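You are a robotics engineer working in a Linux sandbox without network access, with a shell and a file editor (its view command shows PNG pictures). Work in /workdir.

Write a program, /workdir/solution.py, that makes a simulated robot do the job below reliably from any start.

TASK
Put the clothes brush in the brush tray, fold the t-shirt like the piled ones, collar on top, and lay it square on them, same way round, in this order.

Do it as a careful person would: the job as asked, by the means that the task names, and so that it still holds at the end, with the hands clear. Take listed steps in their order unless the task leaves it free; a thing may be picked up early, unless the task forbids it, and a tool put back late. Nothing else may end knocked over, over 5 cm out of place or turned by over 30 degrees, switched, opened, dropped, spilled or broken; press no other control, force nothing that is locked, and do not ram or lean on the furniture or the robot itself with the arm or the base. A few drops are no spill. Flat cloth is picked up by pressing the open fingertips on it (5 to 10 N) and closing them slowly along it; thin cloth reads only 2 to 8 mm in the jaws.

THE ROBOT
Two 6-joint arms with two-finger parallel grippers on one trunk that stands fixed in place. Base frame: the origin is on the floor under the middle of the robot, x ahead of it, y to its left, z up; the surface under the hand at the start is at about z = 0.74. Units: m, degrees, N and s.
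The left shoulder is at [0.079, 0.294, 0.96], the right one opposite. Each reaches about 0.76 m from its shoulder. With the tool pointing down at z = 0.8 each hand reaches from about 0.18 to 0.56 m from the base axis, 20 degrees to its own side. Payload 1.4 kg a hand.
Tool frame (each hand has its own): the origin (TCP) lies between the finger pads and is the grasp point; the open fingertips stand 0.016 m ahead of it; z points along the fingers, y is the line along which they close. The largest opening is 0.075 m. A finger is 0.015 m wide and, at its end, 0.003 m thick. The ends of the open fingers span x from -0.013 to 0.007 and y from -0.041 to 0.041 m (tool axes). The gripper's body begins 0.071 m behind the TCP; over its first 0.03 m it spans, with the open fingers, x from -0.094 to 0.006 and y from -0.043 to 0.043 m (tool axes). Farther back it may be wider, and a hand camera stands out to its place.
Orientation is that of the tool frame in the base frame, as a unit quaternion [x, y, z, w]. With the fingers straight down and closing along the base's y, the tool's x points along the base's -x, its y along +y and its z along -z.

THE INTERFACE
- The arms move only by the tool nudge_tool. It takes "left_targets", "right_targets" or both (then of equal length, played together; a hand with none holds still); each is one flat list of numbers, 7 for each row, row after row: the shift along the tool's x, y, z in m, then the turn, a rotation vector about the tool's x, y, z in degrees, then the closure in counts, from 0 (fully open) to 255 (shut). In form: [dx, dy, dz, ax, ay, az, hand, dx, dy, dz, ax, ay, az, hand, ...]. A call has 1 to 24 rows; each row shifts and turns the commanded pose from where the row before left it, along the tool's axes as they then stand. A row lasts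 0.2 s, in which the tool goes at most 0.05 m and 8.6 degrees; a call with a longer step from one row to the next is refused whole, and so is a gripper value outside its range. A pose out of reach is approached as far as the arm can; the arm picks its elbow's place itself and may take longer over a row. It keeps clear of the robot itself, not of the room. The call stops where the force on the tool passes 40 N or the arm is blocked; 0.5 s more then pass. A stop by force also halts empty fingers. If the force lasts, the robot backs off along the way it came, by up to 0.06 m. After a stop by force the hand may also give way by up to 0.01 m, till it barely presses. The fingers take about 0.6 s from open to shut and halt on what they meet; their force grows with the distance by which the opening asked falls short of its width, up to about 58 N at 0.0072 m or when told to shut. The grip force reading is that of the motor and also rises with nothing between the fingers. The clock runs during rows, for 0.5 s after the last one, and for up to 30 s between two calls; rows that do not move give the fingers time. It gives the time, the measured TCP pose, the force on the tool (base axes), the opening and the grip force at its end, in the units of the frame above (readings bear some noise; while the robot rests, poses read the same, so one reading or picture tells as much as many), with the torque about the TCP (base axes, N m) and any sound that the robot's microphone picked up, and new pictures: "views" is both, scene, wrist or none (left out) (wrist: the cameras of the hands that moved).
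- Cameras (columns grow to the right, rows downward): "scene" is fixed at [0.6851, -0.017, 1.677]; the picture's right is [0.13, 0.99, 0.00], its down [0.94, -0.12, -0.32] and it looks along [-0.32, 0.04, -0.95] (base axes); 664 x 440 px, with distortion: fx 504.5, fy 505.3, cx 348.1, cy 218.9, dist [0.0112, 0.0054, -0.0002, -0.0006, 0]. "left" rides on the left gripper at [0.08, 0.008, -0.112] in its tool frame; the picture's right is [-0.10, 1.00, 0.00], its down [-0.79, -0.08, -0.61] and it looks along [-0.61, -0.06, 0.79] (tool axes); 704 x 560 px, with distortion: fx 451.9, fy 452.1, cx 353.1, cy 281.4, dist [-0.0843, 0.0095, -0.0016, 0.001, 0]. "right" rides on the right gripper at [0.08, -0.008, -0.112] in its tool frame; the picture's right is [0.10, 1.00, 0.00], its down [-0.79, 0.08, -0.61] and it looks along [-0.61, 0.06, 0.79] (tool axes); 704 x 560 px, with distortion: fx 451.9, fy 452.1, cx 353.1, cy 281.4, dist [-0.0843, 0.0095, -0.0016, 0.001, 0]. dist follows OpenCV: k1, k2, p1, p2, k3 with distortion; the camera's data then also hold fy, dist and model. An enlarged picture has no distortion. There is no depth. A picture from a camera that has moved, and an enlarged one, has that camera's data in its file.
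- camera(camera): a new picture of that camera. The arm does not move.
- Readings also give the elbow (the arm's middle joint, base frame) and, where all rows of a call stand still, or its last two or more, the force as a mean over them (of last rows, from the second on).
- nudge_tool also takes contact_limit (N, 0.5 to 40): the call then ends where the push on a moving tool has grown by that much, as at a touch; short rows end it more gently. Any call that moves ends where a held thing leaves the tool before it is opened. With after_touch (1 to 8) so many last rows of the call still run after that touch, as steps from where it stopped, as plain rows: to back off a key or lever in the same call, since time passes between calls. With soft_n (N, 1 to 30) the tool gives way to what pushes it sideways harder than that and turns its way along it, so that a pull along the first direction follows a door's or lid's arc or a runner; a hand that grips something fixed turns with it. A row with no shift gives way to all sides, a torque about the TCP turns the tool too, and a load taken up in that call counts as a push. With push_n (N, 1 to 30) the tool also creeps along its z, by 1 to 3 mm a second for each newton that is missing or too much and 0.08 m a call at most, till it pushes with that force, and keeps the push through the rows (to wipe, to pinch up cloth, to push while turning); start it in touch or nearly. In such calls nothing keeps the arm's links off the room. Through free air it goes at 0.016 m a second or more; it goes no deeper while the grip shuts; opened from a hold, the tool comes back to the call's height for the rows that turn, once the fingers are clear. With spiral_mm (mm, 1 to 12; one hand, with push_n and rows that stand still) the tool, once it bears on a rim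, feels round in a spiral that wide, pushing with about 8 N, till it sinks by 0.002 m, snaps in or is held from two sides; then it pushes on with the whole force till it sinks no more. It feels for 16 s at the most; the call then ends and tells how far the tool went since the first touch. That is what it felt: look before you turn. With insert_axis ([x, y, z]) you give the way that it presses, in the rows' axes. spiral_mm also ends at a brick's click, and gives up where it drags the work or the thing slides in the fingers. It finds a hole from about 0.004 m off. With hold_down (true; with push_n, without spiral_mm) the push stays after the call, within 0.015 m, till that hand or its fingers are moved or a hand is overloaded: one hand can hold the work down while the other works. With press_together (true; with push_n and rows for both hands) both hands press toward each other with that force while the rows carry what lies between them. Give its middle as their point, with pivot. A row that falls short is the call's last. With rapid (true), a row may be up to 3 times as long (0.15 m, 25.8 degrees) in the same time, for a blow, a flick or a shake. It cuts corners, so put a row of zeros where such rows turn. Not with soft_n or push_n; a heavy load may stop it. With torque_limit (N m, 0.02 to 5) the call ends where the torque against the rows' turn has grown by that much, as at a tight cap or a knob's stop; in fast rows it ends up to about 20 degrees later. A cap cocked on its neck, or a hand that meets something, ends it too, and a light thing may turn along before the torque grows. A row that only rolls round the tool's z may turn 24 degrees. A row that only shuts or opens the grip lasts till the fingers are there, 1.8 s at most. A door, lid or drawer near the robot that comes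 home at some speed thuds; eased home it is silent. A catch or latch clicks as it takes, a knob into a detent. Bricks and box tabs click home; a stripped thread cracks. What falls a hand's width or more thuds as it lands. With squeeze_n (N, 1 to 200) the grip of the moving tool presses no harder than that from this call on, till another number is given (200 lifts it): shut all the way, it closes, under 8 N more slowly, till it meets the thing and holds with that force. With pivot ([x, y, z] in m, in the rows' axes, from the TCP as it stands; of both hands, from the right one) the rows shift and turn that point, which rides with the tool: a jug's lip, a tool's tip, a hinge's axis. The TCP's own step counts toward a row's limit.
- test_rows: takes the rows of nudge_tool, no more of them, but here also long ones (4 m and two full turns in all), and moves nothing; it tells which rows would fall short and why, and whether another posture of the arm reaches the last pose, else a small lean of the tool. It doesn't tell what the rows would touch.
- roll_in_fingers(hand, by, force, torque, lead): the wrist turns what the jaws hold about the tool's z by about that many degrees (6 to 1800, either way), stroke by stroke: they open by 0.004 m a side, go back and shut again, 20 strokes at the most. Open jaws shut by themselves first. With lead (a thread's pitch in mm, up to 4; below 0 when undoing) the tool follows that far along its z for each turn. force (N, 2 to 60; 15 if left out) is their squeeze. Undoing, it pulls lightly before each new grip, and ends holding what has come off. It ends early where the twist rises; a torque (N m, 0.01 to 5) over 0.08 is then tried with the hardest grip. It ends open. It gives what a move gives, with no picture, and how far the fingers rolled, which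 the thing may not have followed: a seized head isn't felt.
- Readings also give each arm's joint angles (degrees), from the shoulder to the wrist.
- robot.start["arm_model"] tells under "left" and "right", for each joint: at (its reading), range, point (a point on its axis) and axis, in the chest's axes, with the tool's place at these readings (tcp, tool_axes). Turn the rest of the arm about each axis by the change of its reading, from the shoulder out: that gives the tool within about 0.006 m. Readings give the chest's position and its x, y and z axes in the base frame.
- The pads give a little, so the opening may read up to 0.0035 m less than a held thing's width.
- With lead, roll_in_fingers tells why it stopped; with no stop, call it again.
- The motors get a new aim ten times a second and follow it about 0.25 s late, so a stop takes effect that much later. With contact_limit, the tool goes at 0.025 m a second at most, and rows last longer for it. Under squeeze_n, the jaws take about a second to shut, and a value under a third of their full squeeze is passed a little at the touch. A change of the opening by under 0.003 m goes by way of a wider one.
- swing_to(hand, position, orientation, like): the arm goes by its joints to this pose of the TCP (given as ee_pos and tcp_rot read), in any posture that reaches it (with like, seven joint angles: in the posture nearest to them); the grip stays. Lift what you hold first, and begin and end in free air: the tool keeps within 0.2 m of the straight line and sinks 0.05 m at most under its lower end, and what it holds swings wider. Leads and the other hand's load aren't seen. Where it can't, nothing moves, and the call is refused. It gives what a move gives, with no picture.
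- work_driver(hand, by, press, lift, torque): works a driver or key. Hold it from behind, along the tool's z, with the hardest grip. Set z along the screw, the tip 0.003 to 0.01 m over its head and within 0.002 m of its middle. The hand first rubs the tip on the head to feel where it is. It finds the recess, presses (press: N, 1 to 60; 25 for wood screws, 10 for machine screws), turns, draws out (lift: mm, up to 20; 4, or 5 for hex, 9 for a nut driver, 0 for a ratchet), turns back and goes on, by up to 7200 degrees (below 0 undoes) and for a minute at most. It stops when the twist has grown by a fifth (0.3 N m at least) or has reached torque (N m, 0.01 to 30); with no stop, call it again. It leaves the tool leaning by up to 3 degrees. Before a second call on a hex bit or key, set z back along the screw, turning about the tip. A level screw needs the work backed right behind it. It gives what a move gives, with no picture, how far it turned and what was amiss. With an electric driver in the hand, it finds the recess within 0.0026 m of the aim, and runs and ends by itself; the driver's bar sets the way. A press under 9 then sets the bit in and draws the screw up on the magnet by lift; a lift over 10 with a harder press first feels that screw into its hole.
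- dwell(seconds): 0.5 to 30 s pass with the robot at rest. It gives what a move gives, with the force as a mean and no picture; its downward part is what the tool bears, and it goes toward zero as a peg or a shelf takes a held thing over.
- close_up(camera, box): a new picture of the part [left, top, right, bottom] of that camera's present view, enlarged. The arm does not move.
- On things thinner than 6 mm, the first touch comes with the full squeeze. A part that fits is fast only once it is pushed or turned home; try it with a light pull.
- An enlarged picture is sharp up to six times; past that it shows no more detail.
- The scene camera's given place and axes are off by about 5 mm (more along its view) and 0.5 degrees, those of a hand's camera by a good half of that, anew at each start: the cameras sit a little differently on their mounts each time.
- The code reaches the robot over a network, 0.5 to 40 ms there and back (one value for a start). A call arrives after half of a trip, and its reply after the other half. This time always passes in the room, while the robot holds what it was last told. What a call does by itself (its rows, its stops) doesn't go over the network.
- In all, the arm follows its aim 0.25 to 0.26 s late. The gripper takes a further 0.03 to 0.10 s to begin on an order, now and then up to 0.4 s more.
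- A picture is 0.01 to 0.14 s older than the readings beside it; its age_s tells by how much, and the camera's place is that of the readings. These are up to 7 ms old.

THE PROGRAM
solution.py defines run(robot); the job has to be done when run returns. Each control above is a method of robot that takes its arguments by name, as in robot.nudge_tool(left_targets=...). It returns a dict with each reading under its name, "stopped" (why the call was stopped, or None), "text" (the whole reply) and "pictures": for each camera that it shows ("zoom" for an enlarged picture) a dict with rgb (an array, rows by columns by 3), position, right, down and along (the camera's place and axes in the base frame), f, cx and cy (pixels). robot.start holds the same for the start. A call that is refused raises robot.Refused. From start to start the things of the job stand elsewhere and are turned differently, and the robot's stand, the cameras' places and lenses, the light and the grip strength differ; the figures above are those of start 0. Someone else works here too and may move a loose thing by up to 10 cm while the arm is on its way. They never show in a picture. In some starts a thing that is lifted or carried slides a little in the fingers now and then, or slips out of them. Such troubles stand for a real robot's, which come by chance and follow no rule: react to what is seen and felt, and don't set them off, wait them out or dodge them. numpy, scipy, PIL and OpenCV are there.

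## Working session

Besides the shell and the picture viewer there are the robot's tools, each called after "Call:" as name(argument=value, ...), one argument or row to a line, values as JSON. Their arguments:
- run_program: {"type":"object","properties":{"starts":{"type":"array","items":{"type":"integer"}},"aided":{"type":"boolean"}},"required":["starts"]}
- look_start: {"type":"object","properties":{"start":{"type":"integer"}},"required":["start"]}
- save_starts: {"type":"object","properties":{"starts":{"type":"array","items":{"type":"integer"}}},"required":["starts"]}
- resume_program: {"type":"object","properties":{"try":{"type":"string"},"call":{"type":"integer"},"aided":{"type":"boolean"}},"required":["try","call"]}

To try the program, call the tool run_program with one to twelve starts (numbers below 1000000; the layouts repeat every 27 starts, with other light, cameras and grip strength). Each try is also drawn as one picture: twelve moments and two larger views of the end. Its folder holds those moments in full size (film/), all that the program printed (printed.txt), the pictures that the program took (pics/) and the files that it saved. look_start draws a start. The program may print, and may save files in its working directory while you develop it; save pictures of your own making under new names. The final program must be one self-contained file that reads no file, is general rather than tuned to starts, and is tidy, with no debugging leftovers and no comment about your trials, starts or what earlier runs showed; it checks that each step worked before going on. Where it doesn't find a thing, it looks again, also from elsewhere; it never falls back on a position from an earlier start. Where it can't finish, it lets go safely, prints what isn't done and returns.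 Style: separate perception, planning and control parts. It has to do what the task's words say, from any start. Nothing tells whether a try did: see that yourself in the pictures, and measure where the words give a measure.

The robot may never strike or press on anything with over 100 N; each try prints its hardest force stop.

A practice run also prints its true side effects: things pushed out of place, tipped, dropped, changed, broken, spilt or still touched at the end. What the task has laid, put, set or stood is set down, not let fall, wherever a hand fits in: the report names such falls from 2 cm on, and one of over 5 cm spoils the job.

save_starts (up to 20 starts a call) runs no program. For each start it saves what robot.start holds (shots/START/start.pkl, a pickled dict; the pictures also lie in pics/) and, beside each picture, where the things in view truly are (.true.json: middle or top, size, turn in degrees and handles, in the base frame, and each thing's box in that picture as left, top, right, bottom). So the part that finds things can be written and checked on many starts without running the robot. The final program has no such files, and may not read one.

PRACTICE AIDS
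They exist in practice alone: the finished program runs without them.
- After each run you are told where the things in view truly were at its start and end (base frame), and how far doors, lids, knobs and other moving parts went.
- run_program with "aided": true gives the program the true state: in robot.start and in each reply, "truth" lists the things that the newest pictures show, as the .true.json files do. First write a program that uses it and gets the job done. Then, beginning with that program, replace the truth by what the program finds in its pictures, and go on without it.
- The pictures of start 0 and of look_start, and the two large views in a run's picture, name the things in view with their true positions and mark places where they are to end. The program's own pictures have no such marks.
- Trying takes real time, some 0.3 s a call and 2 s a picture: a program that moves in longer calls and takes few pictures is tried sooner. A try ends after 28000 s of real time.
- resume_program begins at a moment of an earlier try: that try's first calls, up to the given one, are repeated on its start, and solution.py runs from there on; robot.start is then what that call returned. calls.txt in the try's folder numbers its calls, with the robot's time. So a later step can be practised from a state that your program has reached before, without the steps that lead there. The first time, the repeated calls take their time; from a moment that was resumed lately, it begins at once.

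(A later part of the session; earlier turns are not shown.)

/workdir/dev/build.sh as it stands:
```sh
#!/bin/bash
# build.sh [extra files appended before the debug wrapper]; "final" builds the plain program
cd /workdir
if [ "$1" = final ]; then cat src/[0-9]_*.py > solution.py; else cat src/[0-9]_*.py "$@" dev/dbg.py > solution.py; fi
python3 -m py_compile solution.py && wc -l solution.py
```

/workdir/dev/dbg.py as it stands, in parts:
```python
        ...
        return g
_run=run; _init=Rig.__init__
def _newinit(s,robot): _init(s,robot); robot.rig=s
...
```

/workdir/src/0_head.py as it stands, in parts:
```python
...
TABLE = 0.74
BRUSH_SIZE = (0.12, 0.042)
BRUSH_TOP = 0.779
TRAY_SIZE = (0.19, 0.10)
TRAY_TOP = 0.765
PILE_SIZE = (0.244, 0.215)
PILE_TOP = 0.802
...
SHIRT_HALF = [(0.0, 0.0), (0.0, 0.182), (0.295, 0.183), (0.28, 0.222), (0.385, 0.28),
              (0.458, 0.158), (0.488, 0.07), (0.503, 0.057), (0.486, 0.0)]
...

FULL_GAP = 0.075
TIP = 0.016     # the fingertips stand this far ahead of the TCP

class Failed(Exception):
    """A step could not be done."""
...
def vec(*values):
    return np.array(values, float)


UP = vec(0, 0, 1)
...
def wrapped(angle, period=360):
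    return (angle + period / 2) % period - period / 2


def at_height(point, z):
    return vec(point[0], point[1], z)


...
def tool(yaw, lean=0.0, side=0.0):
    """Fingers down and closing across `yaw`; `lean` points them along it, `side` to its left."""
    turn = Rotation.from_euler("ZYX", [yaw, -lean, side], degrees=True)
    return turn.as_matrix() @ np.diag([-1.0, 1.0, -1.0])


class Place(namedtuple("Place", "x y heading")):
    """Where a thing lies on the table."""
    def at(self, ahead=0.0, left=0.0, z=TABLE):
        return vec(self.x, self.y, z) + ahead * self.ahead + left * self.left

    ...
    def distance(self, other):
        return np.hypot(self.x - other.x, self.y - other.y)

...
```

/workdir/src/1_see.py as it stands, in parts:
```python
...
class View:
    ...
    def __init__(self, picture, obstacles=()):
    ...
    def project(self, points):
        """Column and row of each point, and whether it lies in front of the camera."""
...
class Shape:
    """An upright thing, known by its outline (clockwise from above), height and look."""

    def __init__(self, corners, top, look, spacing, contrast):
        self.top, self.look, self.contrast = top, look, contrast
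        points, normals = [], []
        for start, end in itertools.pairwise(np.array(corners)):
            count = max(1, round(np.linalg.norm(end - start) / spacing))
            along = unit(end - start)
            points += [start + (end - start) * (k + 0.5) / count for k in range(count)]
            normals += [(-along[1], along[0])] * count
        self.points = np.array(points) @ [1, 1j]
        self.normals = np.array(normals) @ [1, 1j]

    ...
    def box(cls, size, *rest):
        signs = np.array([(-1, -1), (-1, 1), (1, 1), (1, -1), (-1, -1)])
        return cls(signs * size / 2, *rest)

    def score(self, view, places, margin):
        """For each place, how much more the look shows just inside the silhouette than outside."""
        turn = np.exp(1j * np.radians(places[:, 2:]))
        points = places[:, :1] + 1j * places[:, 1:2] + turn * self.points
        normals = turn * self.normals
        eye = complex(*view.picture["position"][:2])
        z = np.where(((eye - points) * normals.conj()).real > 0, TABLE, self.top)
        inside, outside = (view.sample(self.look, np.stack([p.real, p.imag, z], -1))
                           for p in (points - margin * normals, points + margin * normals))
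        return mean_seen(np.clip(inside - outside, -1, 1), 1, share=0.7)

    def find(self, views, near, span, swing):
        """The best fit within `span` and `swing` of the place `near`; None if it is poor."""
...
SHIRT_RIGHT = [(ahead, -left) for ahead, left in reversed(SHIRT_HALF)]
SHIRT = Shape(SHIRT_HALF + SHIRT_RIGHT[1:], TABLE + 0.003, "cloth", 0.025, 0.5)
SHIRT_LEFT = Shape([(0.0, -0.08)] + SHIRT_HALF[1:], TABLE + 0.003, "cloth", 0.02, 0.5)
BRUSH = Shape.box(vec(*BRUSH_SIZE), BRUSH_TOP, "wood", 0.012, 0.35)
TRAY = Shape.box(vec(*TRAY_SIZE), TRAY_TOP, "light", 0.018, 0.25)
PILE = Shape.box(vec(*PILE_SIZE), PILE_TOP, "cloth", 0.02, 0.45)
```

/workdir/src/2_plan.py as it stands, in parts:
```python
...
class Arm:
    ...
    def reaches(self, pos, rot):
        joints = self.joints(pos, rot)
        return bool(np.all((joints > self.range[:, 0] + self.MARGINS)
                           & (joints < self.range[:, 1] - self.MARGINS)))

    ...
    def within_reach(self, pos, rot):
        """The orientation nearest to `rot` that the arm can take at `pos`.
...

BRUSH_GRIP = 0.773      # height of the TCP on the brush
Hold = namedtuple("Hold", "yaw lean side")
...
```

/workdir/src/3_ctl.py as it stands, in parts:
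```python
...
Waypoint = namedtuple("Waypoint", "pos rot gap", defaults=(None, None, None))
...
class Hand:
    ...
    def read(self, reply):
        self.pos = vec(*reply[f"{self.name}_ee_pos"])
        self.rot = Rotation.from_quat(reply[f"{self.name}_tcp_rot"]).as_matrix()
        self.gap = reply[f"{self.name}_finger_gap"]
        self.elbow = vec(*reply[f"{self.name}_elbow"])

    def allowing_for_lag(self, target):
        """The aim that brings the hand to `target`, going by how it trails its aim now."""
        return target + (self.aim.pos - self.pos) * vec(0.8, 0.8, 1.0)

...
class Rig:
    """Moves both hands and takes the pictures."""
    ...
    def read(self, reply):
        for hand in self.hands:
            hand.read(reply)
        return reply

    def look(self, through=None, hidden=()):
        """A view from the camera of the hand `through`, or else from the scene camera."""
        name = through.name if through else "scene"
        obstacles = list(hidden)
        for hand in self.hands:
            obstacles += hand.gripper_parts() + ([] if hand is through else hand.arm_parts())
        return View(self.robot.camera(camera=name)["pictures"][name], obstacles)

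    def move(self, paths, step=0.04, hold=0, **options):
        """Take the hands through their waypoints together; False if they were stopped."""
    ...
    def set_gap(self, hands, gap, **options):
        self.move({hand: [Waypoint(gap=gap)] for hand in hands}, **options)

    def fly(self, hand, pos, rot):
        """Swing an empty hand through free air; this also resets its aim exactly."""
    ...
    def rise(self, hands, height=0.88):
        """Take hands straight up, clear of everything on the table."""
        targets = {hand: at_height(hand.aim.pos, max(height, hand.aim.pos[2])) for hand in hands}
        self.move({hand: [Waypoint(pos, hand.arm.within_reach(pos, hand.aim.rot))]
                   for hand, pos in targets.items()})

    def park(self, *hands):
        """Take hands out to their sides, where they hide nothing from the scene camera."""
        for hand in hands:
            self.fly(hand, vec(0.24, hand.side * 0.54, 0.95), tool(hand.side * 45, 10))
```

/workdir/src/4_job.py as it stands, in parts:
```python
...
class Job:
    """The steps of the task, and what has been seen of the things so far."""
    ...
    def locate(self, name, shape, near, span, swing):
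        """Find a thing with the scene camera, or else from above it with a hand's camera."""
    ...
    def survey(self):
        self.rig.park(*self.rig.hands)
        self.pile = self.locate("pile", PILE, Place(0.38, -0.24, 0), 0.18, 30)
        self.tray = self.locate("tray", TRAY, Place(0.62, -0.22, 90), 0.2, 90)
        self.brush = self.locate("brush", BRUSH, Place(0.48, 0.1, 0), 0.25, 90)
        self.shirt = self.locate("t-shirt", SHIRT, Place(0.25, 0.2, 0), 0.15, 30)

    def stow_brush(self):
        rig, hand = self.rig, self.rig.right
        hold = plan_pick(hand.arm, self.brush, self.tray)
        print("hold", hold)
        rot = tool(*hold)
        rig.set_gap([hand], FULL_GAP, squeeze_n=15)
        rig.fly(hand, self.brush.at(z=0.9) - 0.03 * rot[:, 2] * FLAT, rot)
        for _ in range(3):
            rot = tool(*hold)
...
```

Call:
run_program(
  starts=[1,2,3],
  aided=true,
)

```text
start 1: the program ran to its end; ended at 26 s after 27 calls; force stops 0; side effects: none; picture: runs/022_start1/film.png
truly, at the start (base frame, m): clothes brush middle [0.468, 0.094, 0.761], turned -19.0 degrees; brush tray top [0.635, -0.279, 0.744], turned -98.0 degrees; purple t-shirt middle [0.469, 0.19, 0.742], its own corners (two of the hem, then the upper outer ends) [[0.209, 0.008, 0.742], [0.209, 0.372, 0.743], [0.596, 0.465, 0.743], [0.596, -0.085, 0.743]], the middle of its top edge [0.693, 0.19, 0.742], 100% lying open; folded purple t-shirt middle [0.329, -0.237, 0.792], turned -92.0 degrees; folded purple t-shirt middle [0.326, -0.237, 0.771], turned -91.0 degrees; folded purple t-shirt middle [0.332, -0.245, 0.75], turned -93.0 degrees; brush tray middle [0.635, -0.279, 0.752], turned -98.0 degrees
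truly, at the end (base frame, m): clothes brush middle [0.5, -0.259, 0.757], turned -100.0 degrees; brush tray top [0.635, -0.279, 0.744], turned -98.0 degrees; purple t-shirt middle [0.469, 0.19, 0.742], its own corners (two of the hem, then the upper outer ends) [[0.209, 0.008, 0.742], [0.209, 0.372, 0.742], [0.596, 0.465, 0.742], [0.596, -0.085, 0.742]], the middle of its top edge [0.693, 0.19, 0.742], 100% lying open; folded purple t-shirt middle [0.329, -0.237, 0.792], turned -92.0 degrees; folded purple t-shirt middle [0.326, -0.237, 0.771], turned -91.0 degrees; folded purple t-shirt middle [0.332, -0.245, 0.75], turned -93.0 degrees
ve<stow_brush t=8.9 real=16 
       r [0.455 0.095 0.773] e[-3  1  1] a1 F[-4 -6  1] gap 0.0661
[13] nudge <move<set_gap<stow_brush t=11.7 real=33 
       r [0.457 0.097 0.773] e[-1  3  2] a1 F[-5 -6  2] gap 0.0421
[14] cam right <stow_brush
        TRUE clothes brush {'centre': [0.47, 0.1, 0.761], 'yaw': -19.0, 'tilt': 0}
        TRUE purple t-shirt {'centre': [0.469, 0.19, 0.742], 'corners': [[0.596, 0.465, 0.742], [0.209, 0.372, 0.743], [0.209, 0.008, 0.742], [0.596, -0.085, 0.743]], 'top_z': 0.747, 'own_corners': [[0.209, 0.008, 0.742], [0.209, 0.372, 0.743], [0.596, 0.465, 0.742], [0.596, -0.085, 0.743]], 'neck': [0.693, 0.19, 0.742]}
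last Hold(yaw=82.88, lean=30, side=-12)
[15] nudge <move<stow_brush t=14.4 real=42 
       r [ 0.597 -0.097  0.818] e[-4 -3 -7] a2 F[ 0  0 -1] gap 0.0421
[16] cam scene <stow_brush
        TRUE clothes brush {'centre': [0.612, -0.088, 0.809], 'yaw': 26.0, 'tilt': 8}
        TRUE purple t-shirt {'centre': [0.469, 0.19, 0.742], 'corners': [[0.596, 0.465, 0.742], [0.209, 0.372, 0.742], [0.209, 0.008, 0.742], [0.596, -0.085, 0.742]], 'top_z': 0.747, 'own_corners': [[0.209, 0.008, 0.742], [0.209, 0.372, 0.742], [0.596, 0.465, 0.742], [0.596, -0.085, 0.742]], 'neck': [0.693, 0.19, 0.742]}
[17] cam right <stow_brush
        TRUE clothes brush {'centre': [0.612, -0.087, 0.809], 'yaw': 26.0, 'tilt': 8}
[18] nudge <move<stow_brush t=16.2 real=48 
       r [ 0.643 -0.289  0.826] e[ 6 -6  1] a3 F[-7  1 -1] gap 0.0421
[19] cam scene <stow_brush
        TRUE clothes brush {'centre': [0.658, -0.275, 0.832], 'yaw': 72.0, 'tilt': 18}
[20] cam right <stow_brush
        TRUE clothes brush {'centre': [0.656, -0.274, 0.832], 'yaw': 72.0, 'tilt': 18}
tray (0.637 -0.284 82.9) [(0.503 -0.244 85.3), (0.620 -0.299 84.9)]
[21] nudge <move<stow_brush t=21.3 real=61 
       r [ 0.501 -0.241  0.807] e[ 2 -2  2] a2 F[-7 -2  0] gap 0.0419
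[22] nudge <move<stow_brush t=22.4 real=63 
       r [ 0.499 -0.243  0.773] e[-2 -1  3] a1 F[0 0 2] gap 0.0419
[23] nudge <move<set_gap<stow_brush t=23.6 real=65 
       r [ 0.5   -0.243  0.773] e[-1 -1  3] a1 F[1 0 2] gap 0.06
[24] nudge <move<rise<stow_brush t=24.7 real=66 
       r [ 0.506 -0.242  0.876] e[ 4  0 -4] a1 F[ 0  1 -1] gap 0.06
[25] cam right <stow_brush
        TRUE clothes brush {'centre': [0.5, -0.259, 0.757], 'yaw': -100.0, 'tilt': 0}
[26] swing <fly<park<stow_brush t=26.2 real=70 
       r [ 0.236 -0.537  0.95 ] e[-4  3  0] a4 F[ 2 -2  2] gap 0.06
[27] cam scene <stow_brush
end (0.501 -0.261 80.6)

start 2: the program ran to its end; ended at 34 s after 29 calls; force stops 0; side effects: none; picture: runs/022_start2/film.png
truly, at the start (base frame, m): clothes brush middle [0.47, 0.09, 0.761], turned -25.0 degrees; brush tray top [0.589, -0.301, 0.744], turned -92.0 degrees; purple t-shirt middle [0.469, 0.19, 0.742], its own corners (two of the hem, then the upper outer ends) [[0.209, 0.008, 0.742], [0.209, 0.372, 0.743], [0.596, 0.465, 0.743], [0.596, -0.085, 0.743]], the middle of its top edge [0.693, 0.19, 0.742], 100% lying open; folded purple t-shirt middle [0.335, -0.249, 0.792], turned -89.0 degrees; folded purple t-shirt middle [0.336, -0.247, 0.771], turned -88.0 degrees; folded purple t-shirt middle [0.339, -0.255, 0.75], turned -91.0 degrees; brush tray middle [0.589, -0.301, 0.752], turned -92.0 degrees
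truly, at the end (base frame, m): clothes brush middle [0.517, -0.238, 0.761], turned 89.0 degrees; brush tray top [0.598, -0.303, 0.744], turned -94.0 degrees; purple t-shirt middle [0.469, 0.191, 0.742], its own corners (two of the hem, then the upper outer ends) [[0.212, 0.007, 0.742], [0.209, 0.372, 0.742], [0.596, 0.465, 0.742], [0.595, -0.083, 0.742]], the middle of its top edge [0.693, 0.191, 0.742], 100% lying open; folded purple t-shirt middle [0.335, -0.249, 0.792], turned -89.0 degrees; folded purple t-shirt middle [0.339, -0.255, 0.75], turned -91.0 degrees
h
        TRUE brush tray {'centre': [0.589, -0.301, 0.752], 'yaw': -92.0, 'tilt': 0}
[11] cam right <stow_brush
brush (0.472 0.085 -24.3) (0.470 0.097 -24.6)
[12] nudge <move<stow_brush t=13.1 real=42 
       r [0.471 0.097 0.784] e[-1 -3 -1] a1 F[2 3 0] gap 0.0668
[13] nudge <move<stow_brush t=14.7 real=59 
       r [0.473 0.101 0.772] e[ 0 -1  2] a0 F[1 1 0] gap 0.0665
[14] nudge <move<settle<stow_brush t=15.4 real=68 
       r [0.468 0.096 0.769] e[-1 -1 -3] a1 F[ 6  7 -2] gap 0.0665
[15] nudge <move<set_gap<stow_brush t=18.7 real=96 
       r [0.47  0.098 0.773] e[0 1 1] a0 F[1 2 1] gap 0.0349
[16] cam right <stow_brush
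        TRUE clothes brush {'centre': [0.478, 0.092, 0.766], 'yaw': -25.0, 'tilt': 96}
        TRUE purple t-shirt {'centre': [0.469, 0.191, 0.742], 'corners': [[0.596, 0.465, 0.742], [0.209, 0.372, 0.742], [0.212, 0.007, 0.742], [0.595, -0.083, 0.742]], 'top_z': 0.746, 'own_corners': [[0.212, 0.007, 0.742], [0.209, 0.372, 0.742], [0.596, 0.465, 0.742], [0.595, -0.083, 0.742]], 'neck': [0.693, 0.191, 0.742]}
last Hold(yaw=-90.32, lean=0, side=4)
[17] nudge <move<stow_brush t=23.3 real=109 
       r [ 0.568 -0.105  0.822] e[-2 -3 -3] a2 F[ 9  4 -1] gap 0.0349
[18] cam scene <stow_brush
        TRUE clothes brush {'centre': [0.562, -0.113, 0.814], 'yaw': -146.0, 'tilt': 94}
[19] cam right <stow_brush
[20] nudge <move<stow_brush t=27.5 real=118 
       r [ 0.596 -0.303  0.825] e[1 1 0] a2 F[ 5 -1  0] gap 0.0349
[21] cam scene <stow_brush
        TRUE clothes brush {'centre': [0.596, -0.295, 0.822], 'yaw': 91.0, 'tilt': 84}
[22] cam right <stow_brush
tray (0.595 -0.304 89.7) [(0.512 -0.246 89.0), (0.589 -0.282 86.2)]
[23] nudge <move<stow_brush t=28.8 real=122 
       r [ 0.503 -0.246  0.806] e[-7  0  1] a2 F[ 5  0 -2] gap 0.0349
[24] nudge <move<stow_brush t=29.9 real=124 
       r [ 0.515 -0.245  0.772] e[-2  0  2] a1 F[-5  0  1] gap 0.0349
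[25] nudge <move<set_gap<stow_brush t=31.4 real=126 
       r [ 0.514 -0.246  0.772] e[-3  0  2] a1 F[2 0 0] gap 0.0599
[26] nudge <move<rise<stow_brush t=32.5 real=127 
       r [ 0.524 -0.246  0.878] e[ 7  0 -2] a1 F[ 2  0 -1] gap 0.0599
[27] cam right <stow_brush
        TRUE clothes brush {'centre': [0.517, -0.238, 0.761], 'yaw': 89.0, 'tilt': 90}
        TRUE brush tray {'centre': [0.598, -0.303, 0.752], 'yaw': -94.0, 'tilt': 0}
[28] swing <fly<park<stow_brush t=33.9 real=131 
       r [ 0.238 -0.537  0.95 ] e[-2  3  0] a4 F[ 2 -3  1] gap 0.0599
[29] cam scene <stow_brush
end (0.578 -0.288 87.4)

start 3: the program ran to its end; ended at 27 s after 29 calls; force stops 0; side effects: none; picture: runs/022_start3/film.png
truly, at the start (base frame, m): clothes brush middle [0.47, 0.14, 0.761], turned -25.0 degrees; brush tray top [0.628, -0.176, 0.744], turned -86.0 degrees; purple t-shirt middle [0.469, 0.24, 0.742], its own corners (two of the hem, then the upper outer ends) [[0.209, 0.058, 0.742], [0.209, 0.422, 0.743], [0.596, 0.515, 0.743], [0.596, -0.035, 0.743]], the middle of its top edge [0.693, 0.24, 0.742], 100% lying open; folded purple t-shirt middle [0.327, -0.21, 0.792], turned -87.0 degrees; folded purple t-shirt middle [0.329, -0.207, 0.771], turned -86.0 degrees; folded purple t-shirt middle [0.334, -0.214, 0.75], turned -89.0 degrees; brush tray middle [0.628, -0.176, 0.752], turned -86.0 degrees
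truly, at the end (base frame, m): clothes brush middle [0.515, -0.108, 0.757], turned 101.0 degrees; brush tray top [0.628, -0.176, 0.744], turned -86.0 degrees; purple t-shirt middle [0.47, 0.241, 0.742], its own corners (two of the hem, then the upper outer ends) [[0.216, 0.055, 0.742], [0.209, 0.42, 0.742], [0.596, 0.515, 0.742], [0.593, -0.031, 0.742]], the middle of its top edge [0.694, 0.242, 0.742], 100% lying open; folded purple t-shirt middle [0.327, -0.21, 0.792], turned -87.0 degrees; folded purple t-shirt middle [0.329, -0.207, 0.771], turned -86.0 degrees; folded purple t-shirt middle [0.334, -0.214, 0.75], turned -89.0 degrees
h t=12.2 real=31 
       r [0.479 0.161 0.777] e[5 6 8] a2 F[3 5 8] gap 0.0657
[14] nudge <move<set_gap<stow_brush t=14.7 real=59 
       r [0.477 0.158 0.775] e[4 3 6] a1 F[-6 -7  3] gap 0.0436
[15] cam right <stow_brush
        TRUE clothes brush {'centre': [0.474, 0.146, 0.761], 'yaw': -19.0, 'tilt': 3}
        TRUE purple t-shirt {'centre': [0.47, 0.241, 0.742], 'corners': [[0.596, 0.515, 0.742], [0.209, 0.42, 0.743], [0.217, 0.054, 0.742], [0.592, -0.031, 0.742]], 'top_z': 0.746, 'own_corners': [[0.217, 0.054, 0.742], [0.209, 0.42, 0.743], [0.596, 0.515, 0.742], [0.592, -0.031, 0.742]], 'neck': [0.694, 0.242, 0.742]}
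last Hold(yaw=93.60000000000002, lean=30, side=-16)
[16] nudge <move<stow_brush t=17.5 real=75 
       r [ 0.609 -0.003  0.832] e[7 2 7] a3 F[-5 -3  2] gap 0.0436
[17] cam scene <stow_brush
        TRUE clothes brush {'centre': [0.595, -0.024, 0.809], 'yaw': 32.0, 'tilt': 10}
        TRUE purple t-shirt {'centre': [0.47, 0.241, 0.742], 'corners': [[0.596, 0.515, 0.742], [0.209, 0.42, 0.742], [0.216, 0.055, 0.742], [0.593, -0.031, 0.742]], 'top_z': 0.747, 'own_corners': [[0.216, 0.055, 0.742], [0.209, 0.42, 0.742], [0.596, 0.515, 0.742], [0.593, -0.031, 0.742]], 'neck': [0.694, 0.242, 0.742]}
[18] cam right <stow_brush
        TRUE clothes brush {'centre': [0.594, -0.025, 0.808], 'yaw': 32.0, 'tilt': 11}
[19] nudge <move<stow_brush t=20.1 real=83 
       r [ 0.633 -0.171  0.823] e[ 0 -3 -2] a2 F[-4 -1 -1] gap 0.0436
[20] cam scene <stow_brush
        TRUE clothes brush {'centre': [0.635, -0.183, 0.815], 'yaw': 85.0, 'tilt': 22}
[21] cam right <stow_brush
        TRUE clothes brush {'centre': [0.636, -0.183, 0.816], 'yaw': 85.0, 'tilt': 23}
tray (0.632 -0.168 93.6) [(0.502 -0.098 92.4), (0.640 -0.222 91.7)]
[22] nudge <move<stow_brush t=21.6 real=89 
       r [ 0.501 -0.098  0.808] e[-1 -3 -2] a1 F[ 6  1 -2] gap 0.0436
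[23] nudge <move<stow_brush t=22.7 real=90 
       r [ 0.502 -0.097  0.778] e[ 0 -2  3] a1 F[-1  0  1] gap 0.0436
[24] nudge <move<set_gap<stow_brush t=23.9 real=91 
       r [ 0.503 -0.097  0.777] e[ 1 -1  2] a1 F[-4 -1  1] gap 0.06
[25] nudge <move<rise<stow_brush t=25.0 real=93 
       r [ 0.51  -0.093  0.878] e[ 7  3 -2] a2 F[ 2  0 -2] gap 0.06
[26] cam right <stow_brush
        TRUE clothes brush {'centre': [0.515, -0.108, 0.757], 'yaw': 101.0, 'tilt': 0}
[27] swing <fly<park<stow_brush t=26.6 real=97 
       r [ 0.241 -0.539  0.949] e[ 1  1 -1] a2 F[ 1 -2  0] gap 0.06
[28] cam scene <stow_brush
end (0.517 -0.098 100.8)
```

```bash
cd /workdir; grep -v "TRUE purple" runs/022_start2/printed.txt | head -36 | cut -c1-200;  grep -v "TRUE purple" runs/022_start3/printed.txt | sed -n 18,34p | cut -c1-200; python3 - <<'E'
import glob
from PIL import Image, ImageDraw
fs=[]
for s in (1,2,3):
    a=sorted(glob.glob(f'runs/022_start{s}/pics/*.png')); print([x[-13:] for x in a]); fs+=a[-8:-2]
W=Image.new('RGB',(6*320,3*255))
for i,f in enumerate(fs):
    im=Image.open(f).convert('RGB'); im.thumbnail((320,255)); W.paste(im,(i%6*320,i//6*255))
W.save('/tmp/m.png')
E
```

```text
[1] swing <fly<park<survey t=1.6 real=1 
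       l [0.238 0.539 0.949] e[-2 -1 -1] a1 F[2 3 1] gap 0.0749
[2] swing <fly<park<survey t=3.3 real=3 
       r [ 0.238 -0.539  0.95 ] e[-2  1  0] a1 F[ 2 -3  0] gap 0.0752
[3] cam scene <locate<survey
        TRUE clothes brush {'centre': [0.47, 0.09, 0.761], 'yaw': -25.0, 'tilt': 0}
        TRUE folded purple t-shirt {'centre': [0.335, -0.249, 0.792], 'yaw': -89.0, 'tilt': 0}
[4] cam scene <locate<survey
[5] cam scene <locate<survey
[6] cam scene <locate<survey
hold Hold(yaw=-24.319999999999993, lean=30, side=4)
[7] nudge <move<set_gap<stow_brush t=4.4 real=9 
       r [ 0.238 -0.539  0.949] e[-2  1 -1] a1 F[ 2 -2  1] gap 0.0752
[8] swing <fly<stow_brush t=6.2 real=11 
       r [0.456 0.093 0.901] e[-1  4  1] a2 F[-5 -5 -1] gap 0.0752
[9] nudge <move<stow_brush t=7.2 real=13 
       r [0.445 0.086 0.829] e[-3 -5  3] a2 F[-2 -1  1] gap 0.0752
[10] cam scene <stow_brush
        TRUE brush tray {'centre': [0.589, -0.301, 0.752], 'yaw': -92.0, 'tilt': 0}
[11] cam right <stow_brush
brush (0.472 0.085 -24.3) (0.470 0.097 -24.6)
[12] nudge <move<stow_brush t=13.1 real=42 
       r [0.471 0.097 0.784] e[-1 -3 -1] a1 F[2 3 0] gap 0.0668
[13] nudge <move<stow_brush t=14.7 real=59 
       r [0.473 0.101 0.772] e[ 0 -1  2] a0 F[1 1 0] gap 0.0665
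[14] nudge <move<settle<stow_brush t=15.4 real=68 
       r [0.468 0.096 0.769] e[-1 -1 -3] a1 F[ 6  7 -2] gap 0.0665
[15] nudge <move<set_gap<stow_brush t=18.7 real=96 
       r [0.47  0.098 0.773] e[0 1 1] a0 F[1 2 1] gap 0.0349
[16] cam right <stow_brush
        TRUE clothes brush {'centre': [0.478, 0.092, 0.766], 'yaw': -25.0, 'tilt': 96}
last Hold(yaw=-90.32, lean=0, side=4)
[17] nudge <move<stow_brush t=23.3 real=109 
       r [ 0.568 -0.105  0.822] e[-2 -3 -3] a2 F[ 9  4 -1] gap 0.0349
[18] cam scene <stow_brush
        TRUE clothes brush {'centre': [0.562, -0.113, 0.814], 'yaw': -146.0, 'tilt': 94}
       r [0.442 0.143 0.824] e[-4 -4 -1] a2 F[ 0 -1  0] gap 0.0749
[10] cam scene <stow_brush
        TRUE brush tray {'centre': [0.628, -0.176, 0.752], 'yaw': -86.0, 'tilt': 0}
[11] cam right <stow_brush
brush (0.474 0.149 -25.7) (0.475 0.157 -30.6)
[12] nudge <move<stow_brush t=11.4 real=23 
       r [0.48  0.162 0.778] e[2 2 4] a1 F[-5 -7  2] gap 0.0659
[13] nudge <move<settle<stow_brush t=12.2 real=31 
       r [0.479 0.161 0.777] e[5 6 8] a2 F[3 5 8] gap 0.0657
[14] nudge <move<set_gap<stow_brush t=14.7 real=59 
       r [0.477 0.158 0.775] e[4 3 6] a1 F[-6 -7  3] gap 0.0436
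[15] cam right <stow_brush
        TRUE clothes brush {'centre': [0.474, 0.146, 0.761], 'yaw': -19.0, 'tilt': 3}
last Hold(yaw=93.60000000000002, lean=30, side=-16)
[16] nudge <move<stow_brush t=17.5 real=75 
       r [ 0.609 -0.003  0.832] e[7 2 7] a3 F[-5 -3  2] gap 0.0436
[17] cam scene <stow_brush
['/000_left.png', '000_right.png', '000_scene.png', '003_scene.png', '004_scene.png', '005_scene.png', '006_scene.png', '010_scene.png', '011_right.png', '014_right.png', '017_scene.png', '018_right.png', '020_scene.png', '021_right.png', '027_right.png', '029_scene.png']
['/000_left.png', '000_right.png', '000_scene.png', '003_scene.png', '004_scene.png', '005_scene.png', '006_scene.png', '010_scene.png', '011_right.png', '018_right.png', '020_scene.png', '021_right.png', '023_scene.png', '024_right.png', '030_right.png', '032_scene.png']
['/000_left.png', '000_right.png', '000_scene.png', '003_scene.png', '004_scene.png', '005_scene.png', '006_scene.png', '012_scene.png', '013_right.png', '017_right.png', '020_scene.png', '021_right.png', '023_scene.png', '024_right.png', '029_right.png', '032_scene.png']
```

View /tmp/m.png

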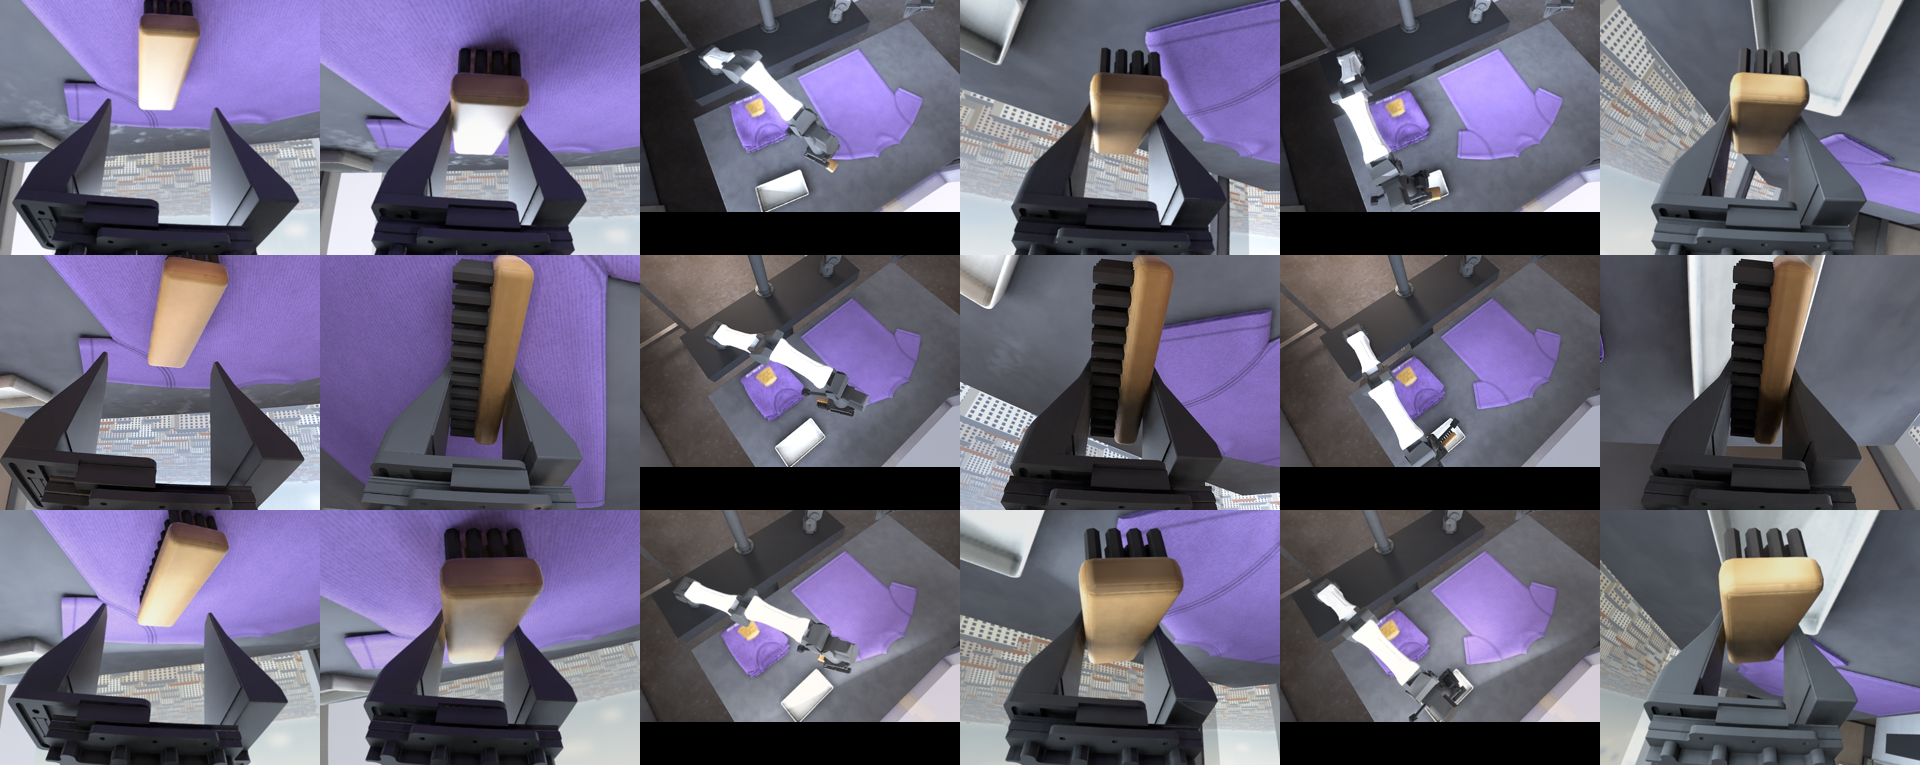

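```bash
cd /workdir; cat runs/022_start1/pics/020_scene.json | head -c 1500; echo; python3 - <<'E'
import re
s=open('dev/dbg.py').read()
s=s.replace("_run=run;","""_look=Rig.look; _views=[]
def _newlook(s,*a,**k):
    v=_look(s,*a,**k); import pickle
    v.n=s.robot.n; v.name=a[0].name if a and a[0] else 'scene'; v.truth=dict(s.robot.last)
    hid=np.isnan(v.maps['cloth'])
    v.draw=v.picture['rgb'].copy(); v.draw[cv2.morphologyEx(hid.astype('u1'),cv2.MORPH_GRADIENT,np.ones((2,2)))>0]=(255,255,0)
    pickle.dump(dict(picture=v.picture,hidden=np.packbits(hid),truth=s.robot.raw,hands={h.name:(h.pos,h.rot,h.gap) for h in s.hands}),open(f'v{v.n:03d}_{v.name}.pkl','wb'))
    _save(v); return v
def _save(v):
    if hasattr(v,'draw'): cv2.imwrite(f'v{v.n:03d}_{v.name}.jpg',v.draw[...,::-1])
def _dots(v,pts,col,r=2):
    if not hasattr(v,'draw'): return
    c,w,a=v.project(np.array(pts,float).reshape(-1,3))
    for x,y,k in zip(c,w,a):
        if k: cv2.circle(v.draw,(int(round(x)),int(round(y))),r,col,-1)
    _save(v)
Rig.look=_newlook
_find=Shape.find
def _newfind(s,views,near,*a,**k):
    p=_find(s,views,near,*a,**k); name=[n for n,o in globals().items() if o is s]
    print('     find',name,near,'->',p,p and [round(float(s.score(v,np.array([p]),0.007)[0]),2) for v in views])
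    if p:
        for v in views: _dots(v,[p.at(q.real,q.imag,s.top) for q in s.points],(0,255,0))
    return p
Shape.find=_newfind
_run=run;""")
s=s.replace("            s.n+=1\n","            s.n+=1; s.raw=r.get('truth')\n")
open('dev/dbg.py','w').write(s)
E
cat > dev/vm.py <<'E'
import sys,glob,os
from PIL import Image, ImageDraw
# usage: vm.py cols width pattern...   (patterns relative to runs/)
cols=int(sys.argv[1]); w=int(sys.argv[2]); fs=[]
for p in sys.argv[3:]: fs+=sorted(glob.glob('/workdir/runs/'+p),key=lambda f:(os.path.dirname(f),f))
ims=[Image.open(f).convert('RGB') for f in fs]; ims=[i.resize((w,i.height*w//i.width),Image.LANCZOS) for i in ims]
rows=[ims[i:i+cols] for i in range(0,len(ims),cols)]; H=[max(i.height for i in r) for r in rows]
M=Image.new('RGB',(w*cols,sum(H)))
for k,(f,i) in enumerate(zip(fs,ims)):
    d=ImageDraw.Draw(i); t=f.split('runs/')[1].split('/')[0][4:]+' '+os.path.basename(f)[:-4]; d.rectangle((0,0,6*len(t)+4,12),fill=(0,0,0)); d.text((2,0),t,fill=(255,255,0))
    M.paste(i,((k%cols)*w,sum(H[:k//cols])))
M.save('/tmp/m.png'); print(M.size,len(fs))
E
```

```text
{"position": [0.7103, -0.2063, 1.6956], "right": [0.4796, 0.8775, 0.0], "down": [0.8101, -0.4427, -0.3845], "along": [-0.3374, 0.1844, -0.9231], "f": 460.4, "cx": 348.1, "cy": 218.9, "fy": 461.1, "dist": [0.0112, 0.0054, -0.0002, -0.0006, 0], "model": "radial", "age_s": 0.106}
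```

```bash
cd /workdir/src; python3 - <<'E'
s=open('1_see.py').read()
s=s.replace('''    def __init__(self, corners, top, look, spacing, contrast):
        self.top, self.look, self.contrast = top, look, contrast
''','''    def __init__(self, corners, heights, look, spacing, contrast):
        self.bottom, self.top = heights
        self.look, self.contrast = look, contrast
''').replace("> 0, TABLE, self.top)","> 0, self.bottom, self.top)")
s=s.replace('''SHIRT = Shape(SHIRT_HALF + SHIRT_RIGHT[1:], TABLE + 0.003, "cloth", 0.025, 0.5)
SHIRT_LEFT = Shape([(0.0, -0.08)] + SHIRT_HALF[1:], TABLE + 0.003, "cloth", 0.02, 0.5)
BRUSH = Shape.box(vec(*BRUSH_SIZE), BRUSH_TOP, "wood", 0.012, 0.35)
TRAY = Shape.box(vec(*TRAY_SIZE), TRAY_TOP, "light", 0.018, 0.25)
PILE = Shape.box(vec(*PILE_SIZE), PILE_TOP, "cloth", 0.02, 0.45)
''','''LYING = (TABLE, TABLE + 0.003)
SHIRT = Shape(SHIRT_HALF + SHIRT_RIGHT[1:], LYING, "cloth", 0.025, 0.5)
SHIRT_LEFT = Shape([(0.0, -0.08)] + SHIRT_HALF[1:], LYING, "cloth", 0.02, 0.4)
BRUSH = Shape.box(vec(*BRUSH_SIZE), (BRUSH_TOP - 0.018, BRUSH_TOP), "wood", 0.012, 0.35)
TRAY = Shape.box(vec(*TRAY_SIZE), (TABLE + 0.01, TRAY_TOP), "light", 0.018, 0.5)
PILE = Shape.box(vec(*PILE_SIZE), (TABLE, PILE_TOP), "cloth", 0.02, 0.45)
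''')
open('1_see.py','w').write(s)
s=open('2_plan.py').read()
s=s[:s.index('BRUSH_GRIP =')]+'''class Hold(namedtuple("Hold", "yaw lean side")):
    """How the hand stands to the brush, in the angles of `tool`."""

    @property
    def rot(self):
        return tool(*self)

    @property
    def height(self):
        """Of the TCP, with the pads on the brush's back and the lower finger off the table."""
        return BRUSH_TOP - 0.004 + 0.015 * abs(np.sin(np.radians(self.side)))


def level_hold(arm, place, yaw, lean, most):
    """The hold at `place` that tilts least to the side, by `most` at most; else None."""
    for side in sorted(range(-most, most + 1, 4), key=abs):
        hold = Hold(wrapped(yaw), lean, side)
        if all(arm.reaches(place.at(z=hold.height + lift), hold.rot) for lift in (0, 0.05)):
            return hold
    return None


def plan_set_down(arm, target, lean):
    """Cost and hold for laying a brush, held with `lean`, lengthwise at `target`."""
    options = []
    for flip, askew, pitch in itertools.product((0, 180), (0, -10, 10), (0, -8, 8)):
        hold = level_hold(arm, target, target.heading + flip + askew, lean + pitch, 48)
        if hold:
            options.append((hold.side ** 2 / 20 + 0.7 * abs(askew) + abs(pitch), hold))
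    return min(options, default=(np.inf, None))


def plan_pick(arm, brush, target):
    """The hold for picking the brush up that suits the target too; None if there is none."""
    options = []
    for lean in (0, 10, 20, 30):
        cost = plan_set_down(arm, target, lean)[0]
        for flip in (0, 180):
            hold = level_hold(arm, brush, brush.heading + flip, lean, 20)
            if hold and np.isfinite(cost):
                options.append((cost + hold.side ** 2 / 15 + 0.1 * lean, hold))
    return min(options, default=(np.inf, None))[1]


def carry_path(arm, start, end, first, last):
    """A level path from one hold to another, bowed away from the pile."""
    path = []
    for share in np.linspace(0, 1, 7):
        pos = start + share * (end - start)
        pos[0] += np.sin(np.pi * share) * 0.3 * max(0.0, end[0] - start[0])
        hold = Hold(*np.add(first, share * np.subtract(last, first)))
        path.append(Waypoint(pos, arm.within_reach(pos, hold.rot)))
    return path


'''
open('2_plan.py','w').write(s)
s=open('4_job.py').read()
s=s[:s.index('    def stow_brush')]+'''    # The brush

    def stow_brush(self):
        """Put the brush in its tray, again if it slips or the tray is moved meanwhile."""
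        rig = self.rig
        for _ in range(5):
            hand = rig.right
            if plan_pick(hand.arm, self.brush, self.tray):
                self.brush_to_tray(hand)
            else:
                hand = rig.left
                self.brush_to_middle(hand)
            rig.rise([hand])
            rig.park(hand)
            self.tray = self.locate("tray", TRAY, self.tray, 0.15, 90)
            self.brush = self.locate("brush", BRUSH, Place(0.52, -0.06, 0), 0.36, 90)
            offset = self.brush.at() - self.tray.at()
            if (abs(offset @ self.tray.ahead) < 0.04 and abs(offset @ self.tray.left) < 0.03
                    and abs(wrapped(self.brush.heading - self.tray.heading, 180)) < 28):
                return
        raise Failed("the brush did not stay in the tray")

    def brush_to_middle(self, hand):
        """Hand the brush over to where the right arm reaches it."""
        target = Place(0.42, 0.04, 20)
        first = self.pick_brush(hand, target)
        if first:
            last = plan_set_down(hand.arm, target, first.lean)[1]
            lift = hand.pos[2] - first.height
            path = carry_path(hand.arm, at_height(hand.pos, CARRY), target.at(z=CARRY), first, last)
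            if self.rig.move({hand: path}):
                self.set_brush_down(hand, target.at(z=last.height + lift), last)

    def brush_to_tray(self, hand):
        rig = self.rig
        lean = plan_pick(hand.arm, self.brush, self.tray).lean
        target, _ = self.sight(hand, TRAY, self.tray, 0.09,
                               lambda place: plan_set_down(hand.arm, place, lean)[1])
        target = target or self.tray
        rig.rise([hand])
        first = self.pick_brush(hand, target)
        if not first:
            return
        lift = hand.pos[2] - first.height
        last = plan_set_down(hand.arm, target, first.lean)[1]
        path = carry_path(hand.arm, at_height(hand.pos, CARRY), target.at(z=CARRY), first, last)
        if not rig.move({hand: path[:4]}):
            return
        TRAY.find([rig.look()], self.tray, 0.13, 40)
        if not rig.move({hand: path[4:]}):
            return
        TRAY.find([rig.look()], self.tray, 0.02, 8)
        TRAY.find([rig.look(hand)], target, 0.03, 10)
        self.set_brush_down(hand, target.at(z=last.height + lift), last)

    def sight(self, hand, shape, place, distance, hold_at):
        """Hover before a thing till the hand's camera shows it where it was expected.

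        Gives its place as that hand sees it, and the hold; (None, None) if it is lost.
        """
        rig = self.rig
        for _ in range(3):
            hold = hold_at(place)
            if not hold:
                break
            hover = place.at(z=hold.height + 0.01) - distance * hold.rot[:, 2]
            rig.rise([hand])
            rig.fly(hand, at_height(hover, 0.9), hold.rot)
            rig.move({hand: [Waypoint(hover, hand.arm.within_reach(hover, hold.rot), FULL_GAP)]})
            seen = shape.find([rig.look(hand)], place, 0.13, 60)
            if not seen:
                break
            turned = seen.heading - place.heading
            if seen.distance(place) < 0.035 and abs(turned) < 12:
                return seen, hold._replace(yaw=hold.yaw + turned)
            place = seen
        return None, None

    def pick_brush(self, hand, target):
        """Take the brush across its back; gives the hold, or None if it was missed."""
        rig = self.rig
        brush, hold = self.sight(hand, BRUSH, self.brush, 0.05,
                                 lambda place: plan_pick(hand.arm, place, target))
        if not brush:
            return None
        grip = brush.at(z=hold.height)
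        rot = hand.arm.within_reach(grip, hold.rot)
        rig.move({hand: [Waypoint(hand.allowing_for_lag(grip - 0.03 * rot[:, 2]), rot, 0.064),
                         Waypoint(hand.allowing_for_lag(grip))]}, step=0.02)
        rig.set_gap([hand], 0.0, hold=2, squeeze_n=20)
        if hand.gap > 0.025:
            return hold
        rig.set_gap([hand], 0.06)
        return None

    def set_brush_down(self, hand, pos, hold):
        rig = self.rig
        rig.move({hand: [Waypoint(hand.allowing_for_lag(pos + 0.03 * UP), hold.rot)]})
        rig.move({hand: [Waypoint(hand.allowing_for_lag(pos - 0.003 * UP))]}, step=0.015)
        rig.set_gap([hand], 0.058, hold=1, squeeze_n=200)


def run(robot):
    job = Job(robot)
    job.survey()
    job.stow_brush()
'''
open('4_job.py','w').write(s)
s=open('0_head.py').read()
s=s.replace("FULL_GAP = 0.075\n","CARRY = 0.825   # height of the TCP at which the brush just clears the tray\nFULL_GAP = 0.075\n")
open('0_head.py','w').write(s)
s=open('3_ctl.py').read()
s=s.replace('''        targets = {hand: at_height(hand.aim.pos, max(height, hand.aim.pos[2])) for hand in hands}
        self.move({hand: [Waypoint(pos, hand.arm.within_reach(pos, hand.aim.rot))]
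                   for hand, pos in targets.items()})
''','''        targets = {hand: at_height(hand.aim.pos, height)
                   for hand in hands if hand.aim.pos[2] < height}
        if targets:
            self.move({hand: [Waypoint(pos, hand.arm.within_reach(pos, hand.aim.rot))]
                       for hand, pos in targets.items()})
''')
open('3_ctl.py','w').write(s)
E
/workdir/dev/build.sh
```

```text
691 solution.py
```

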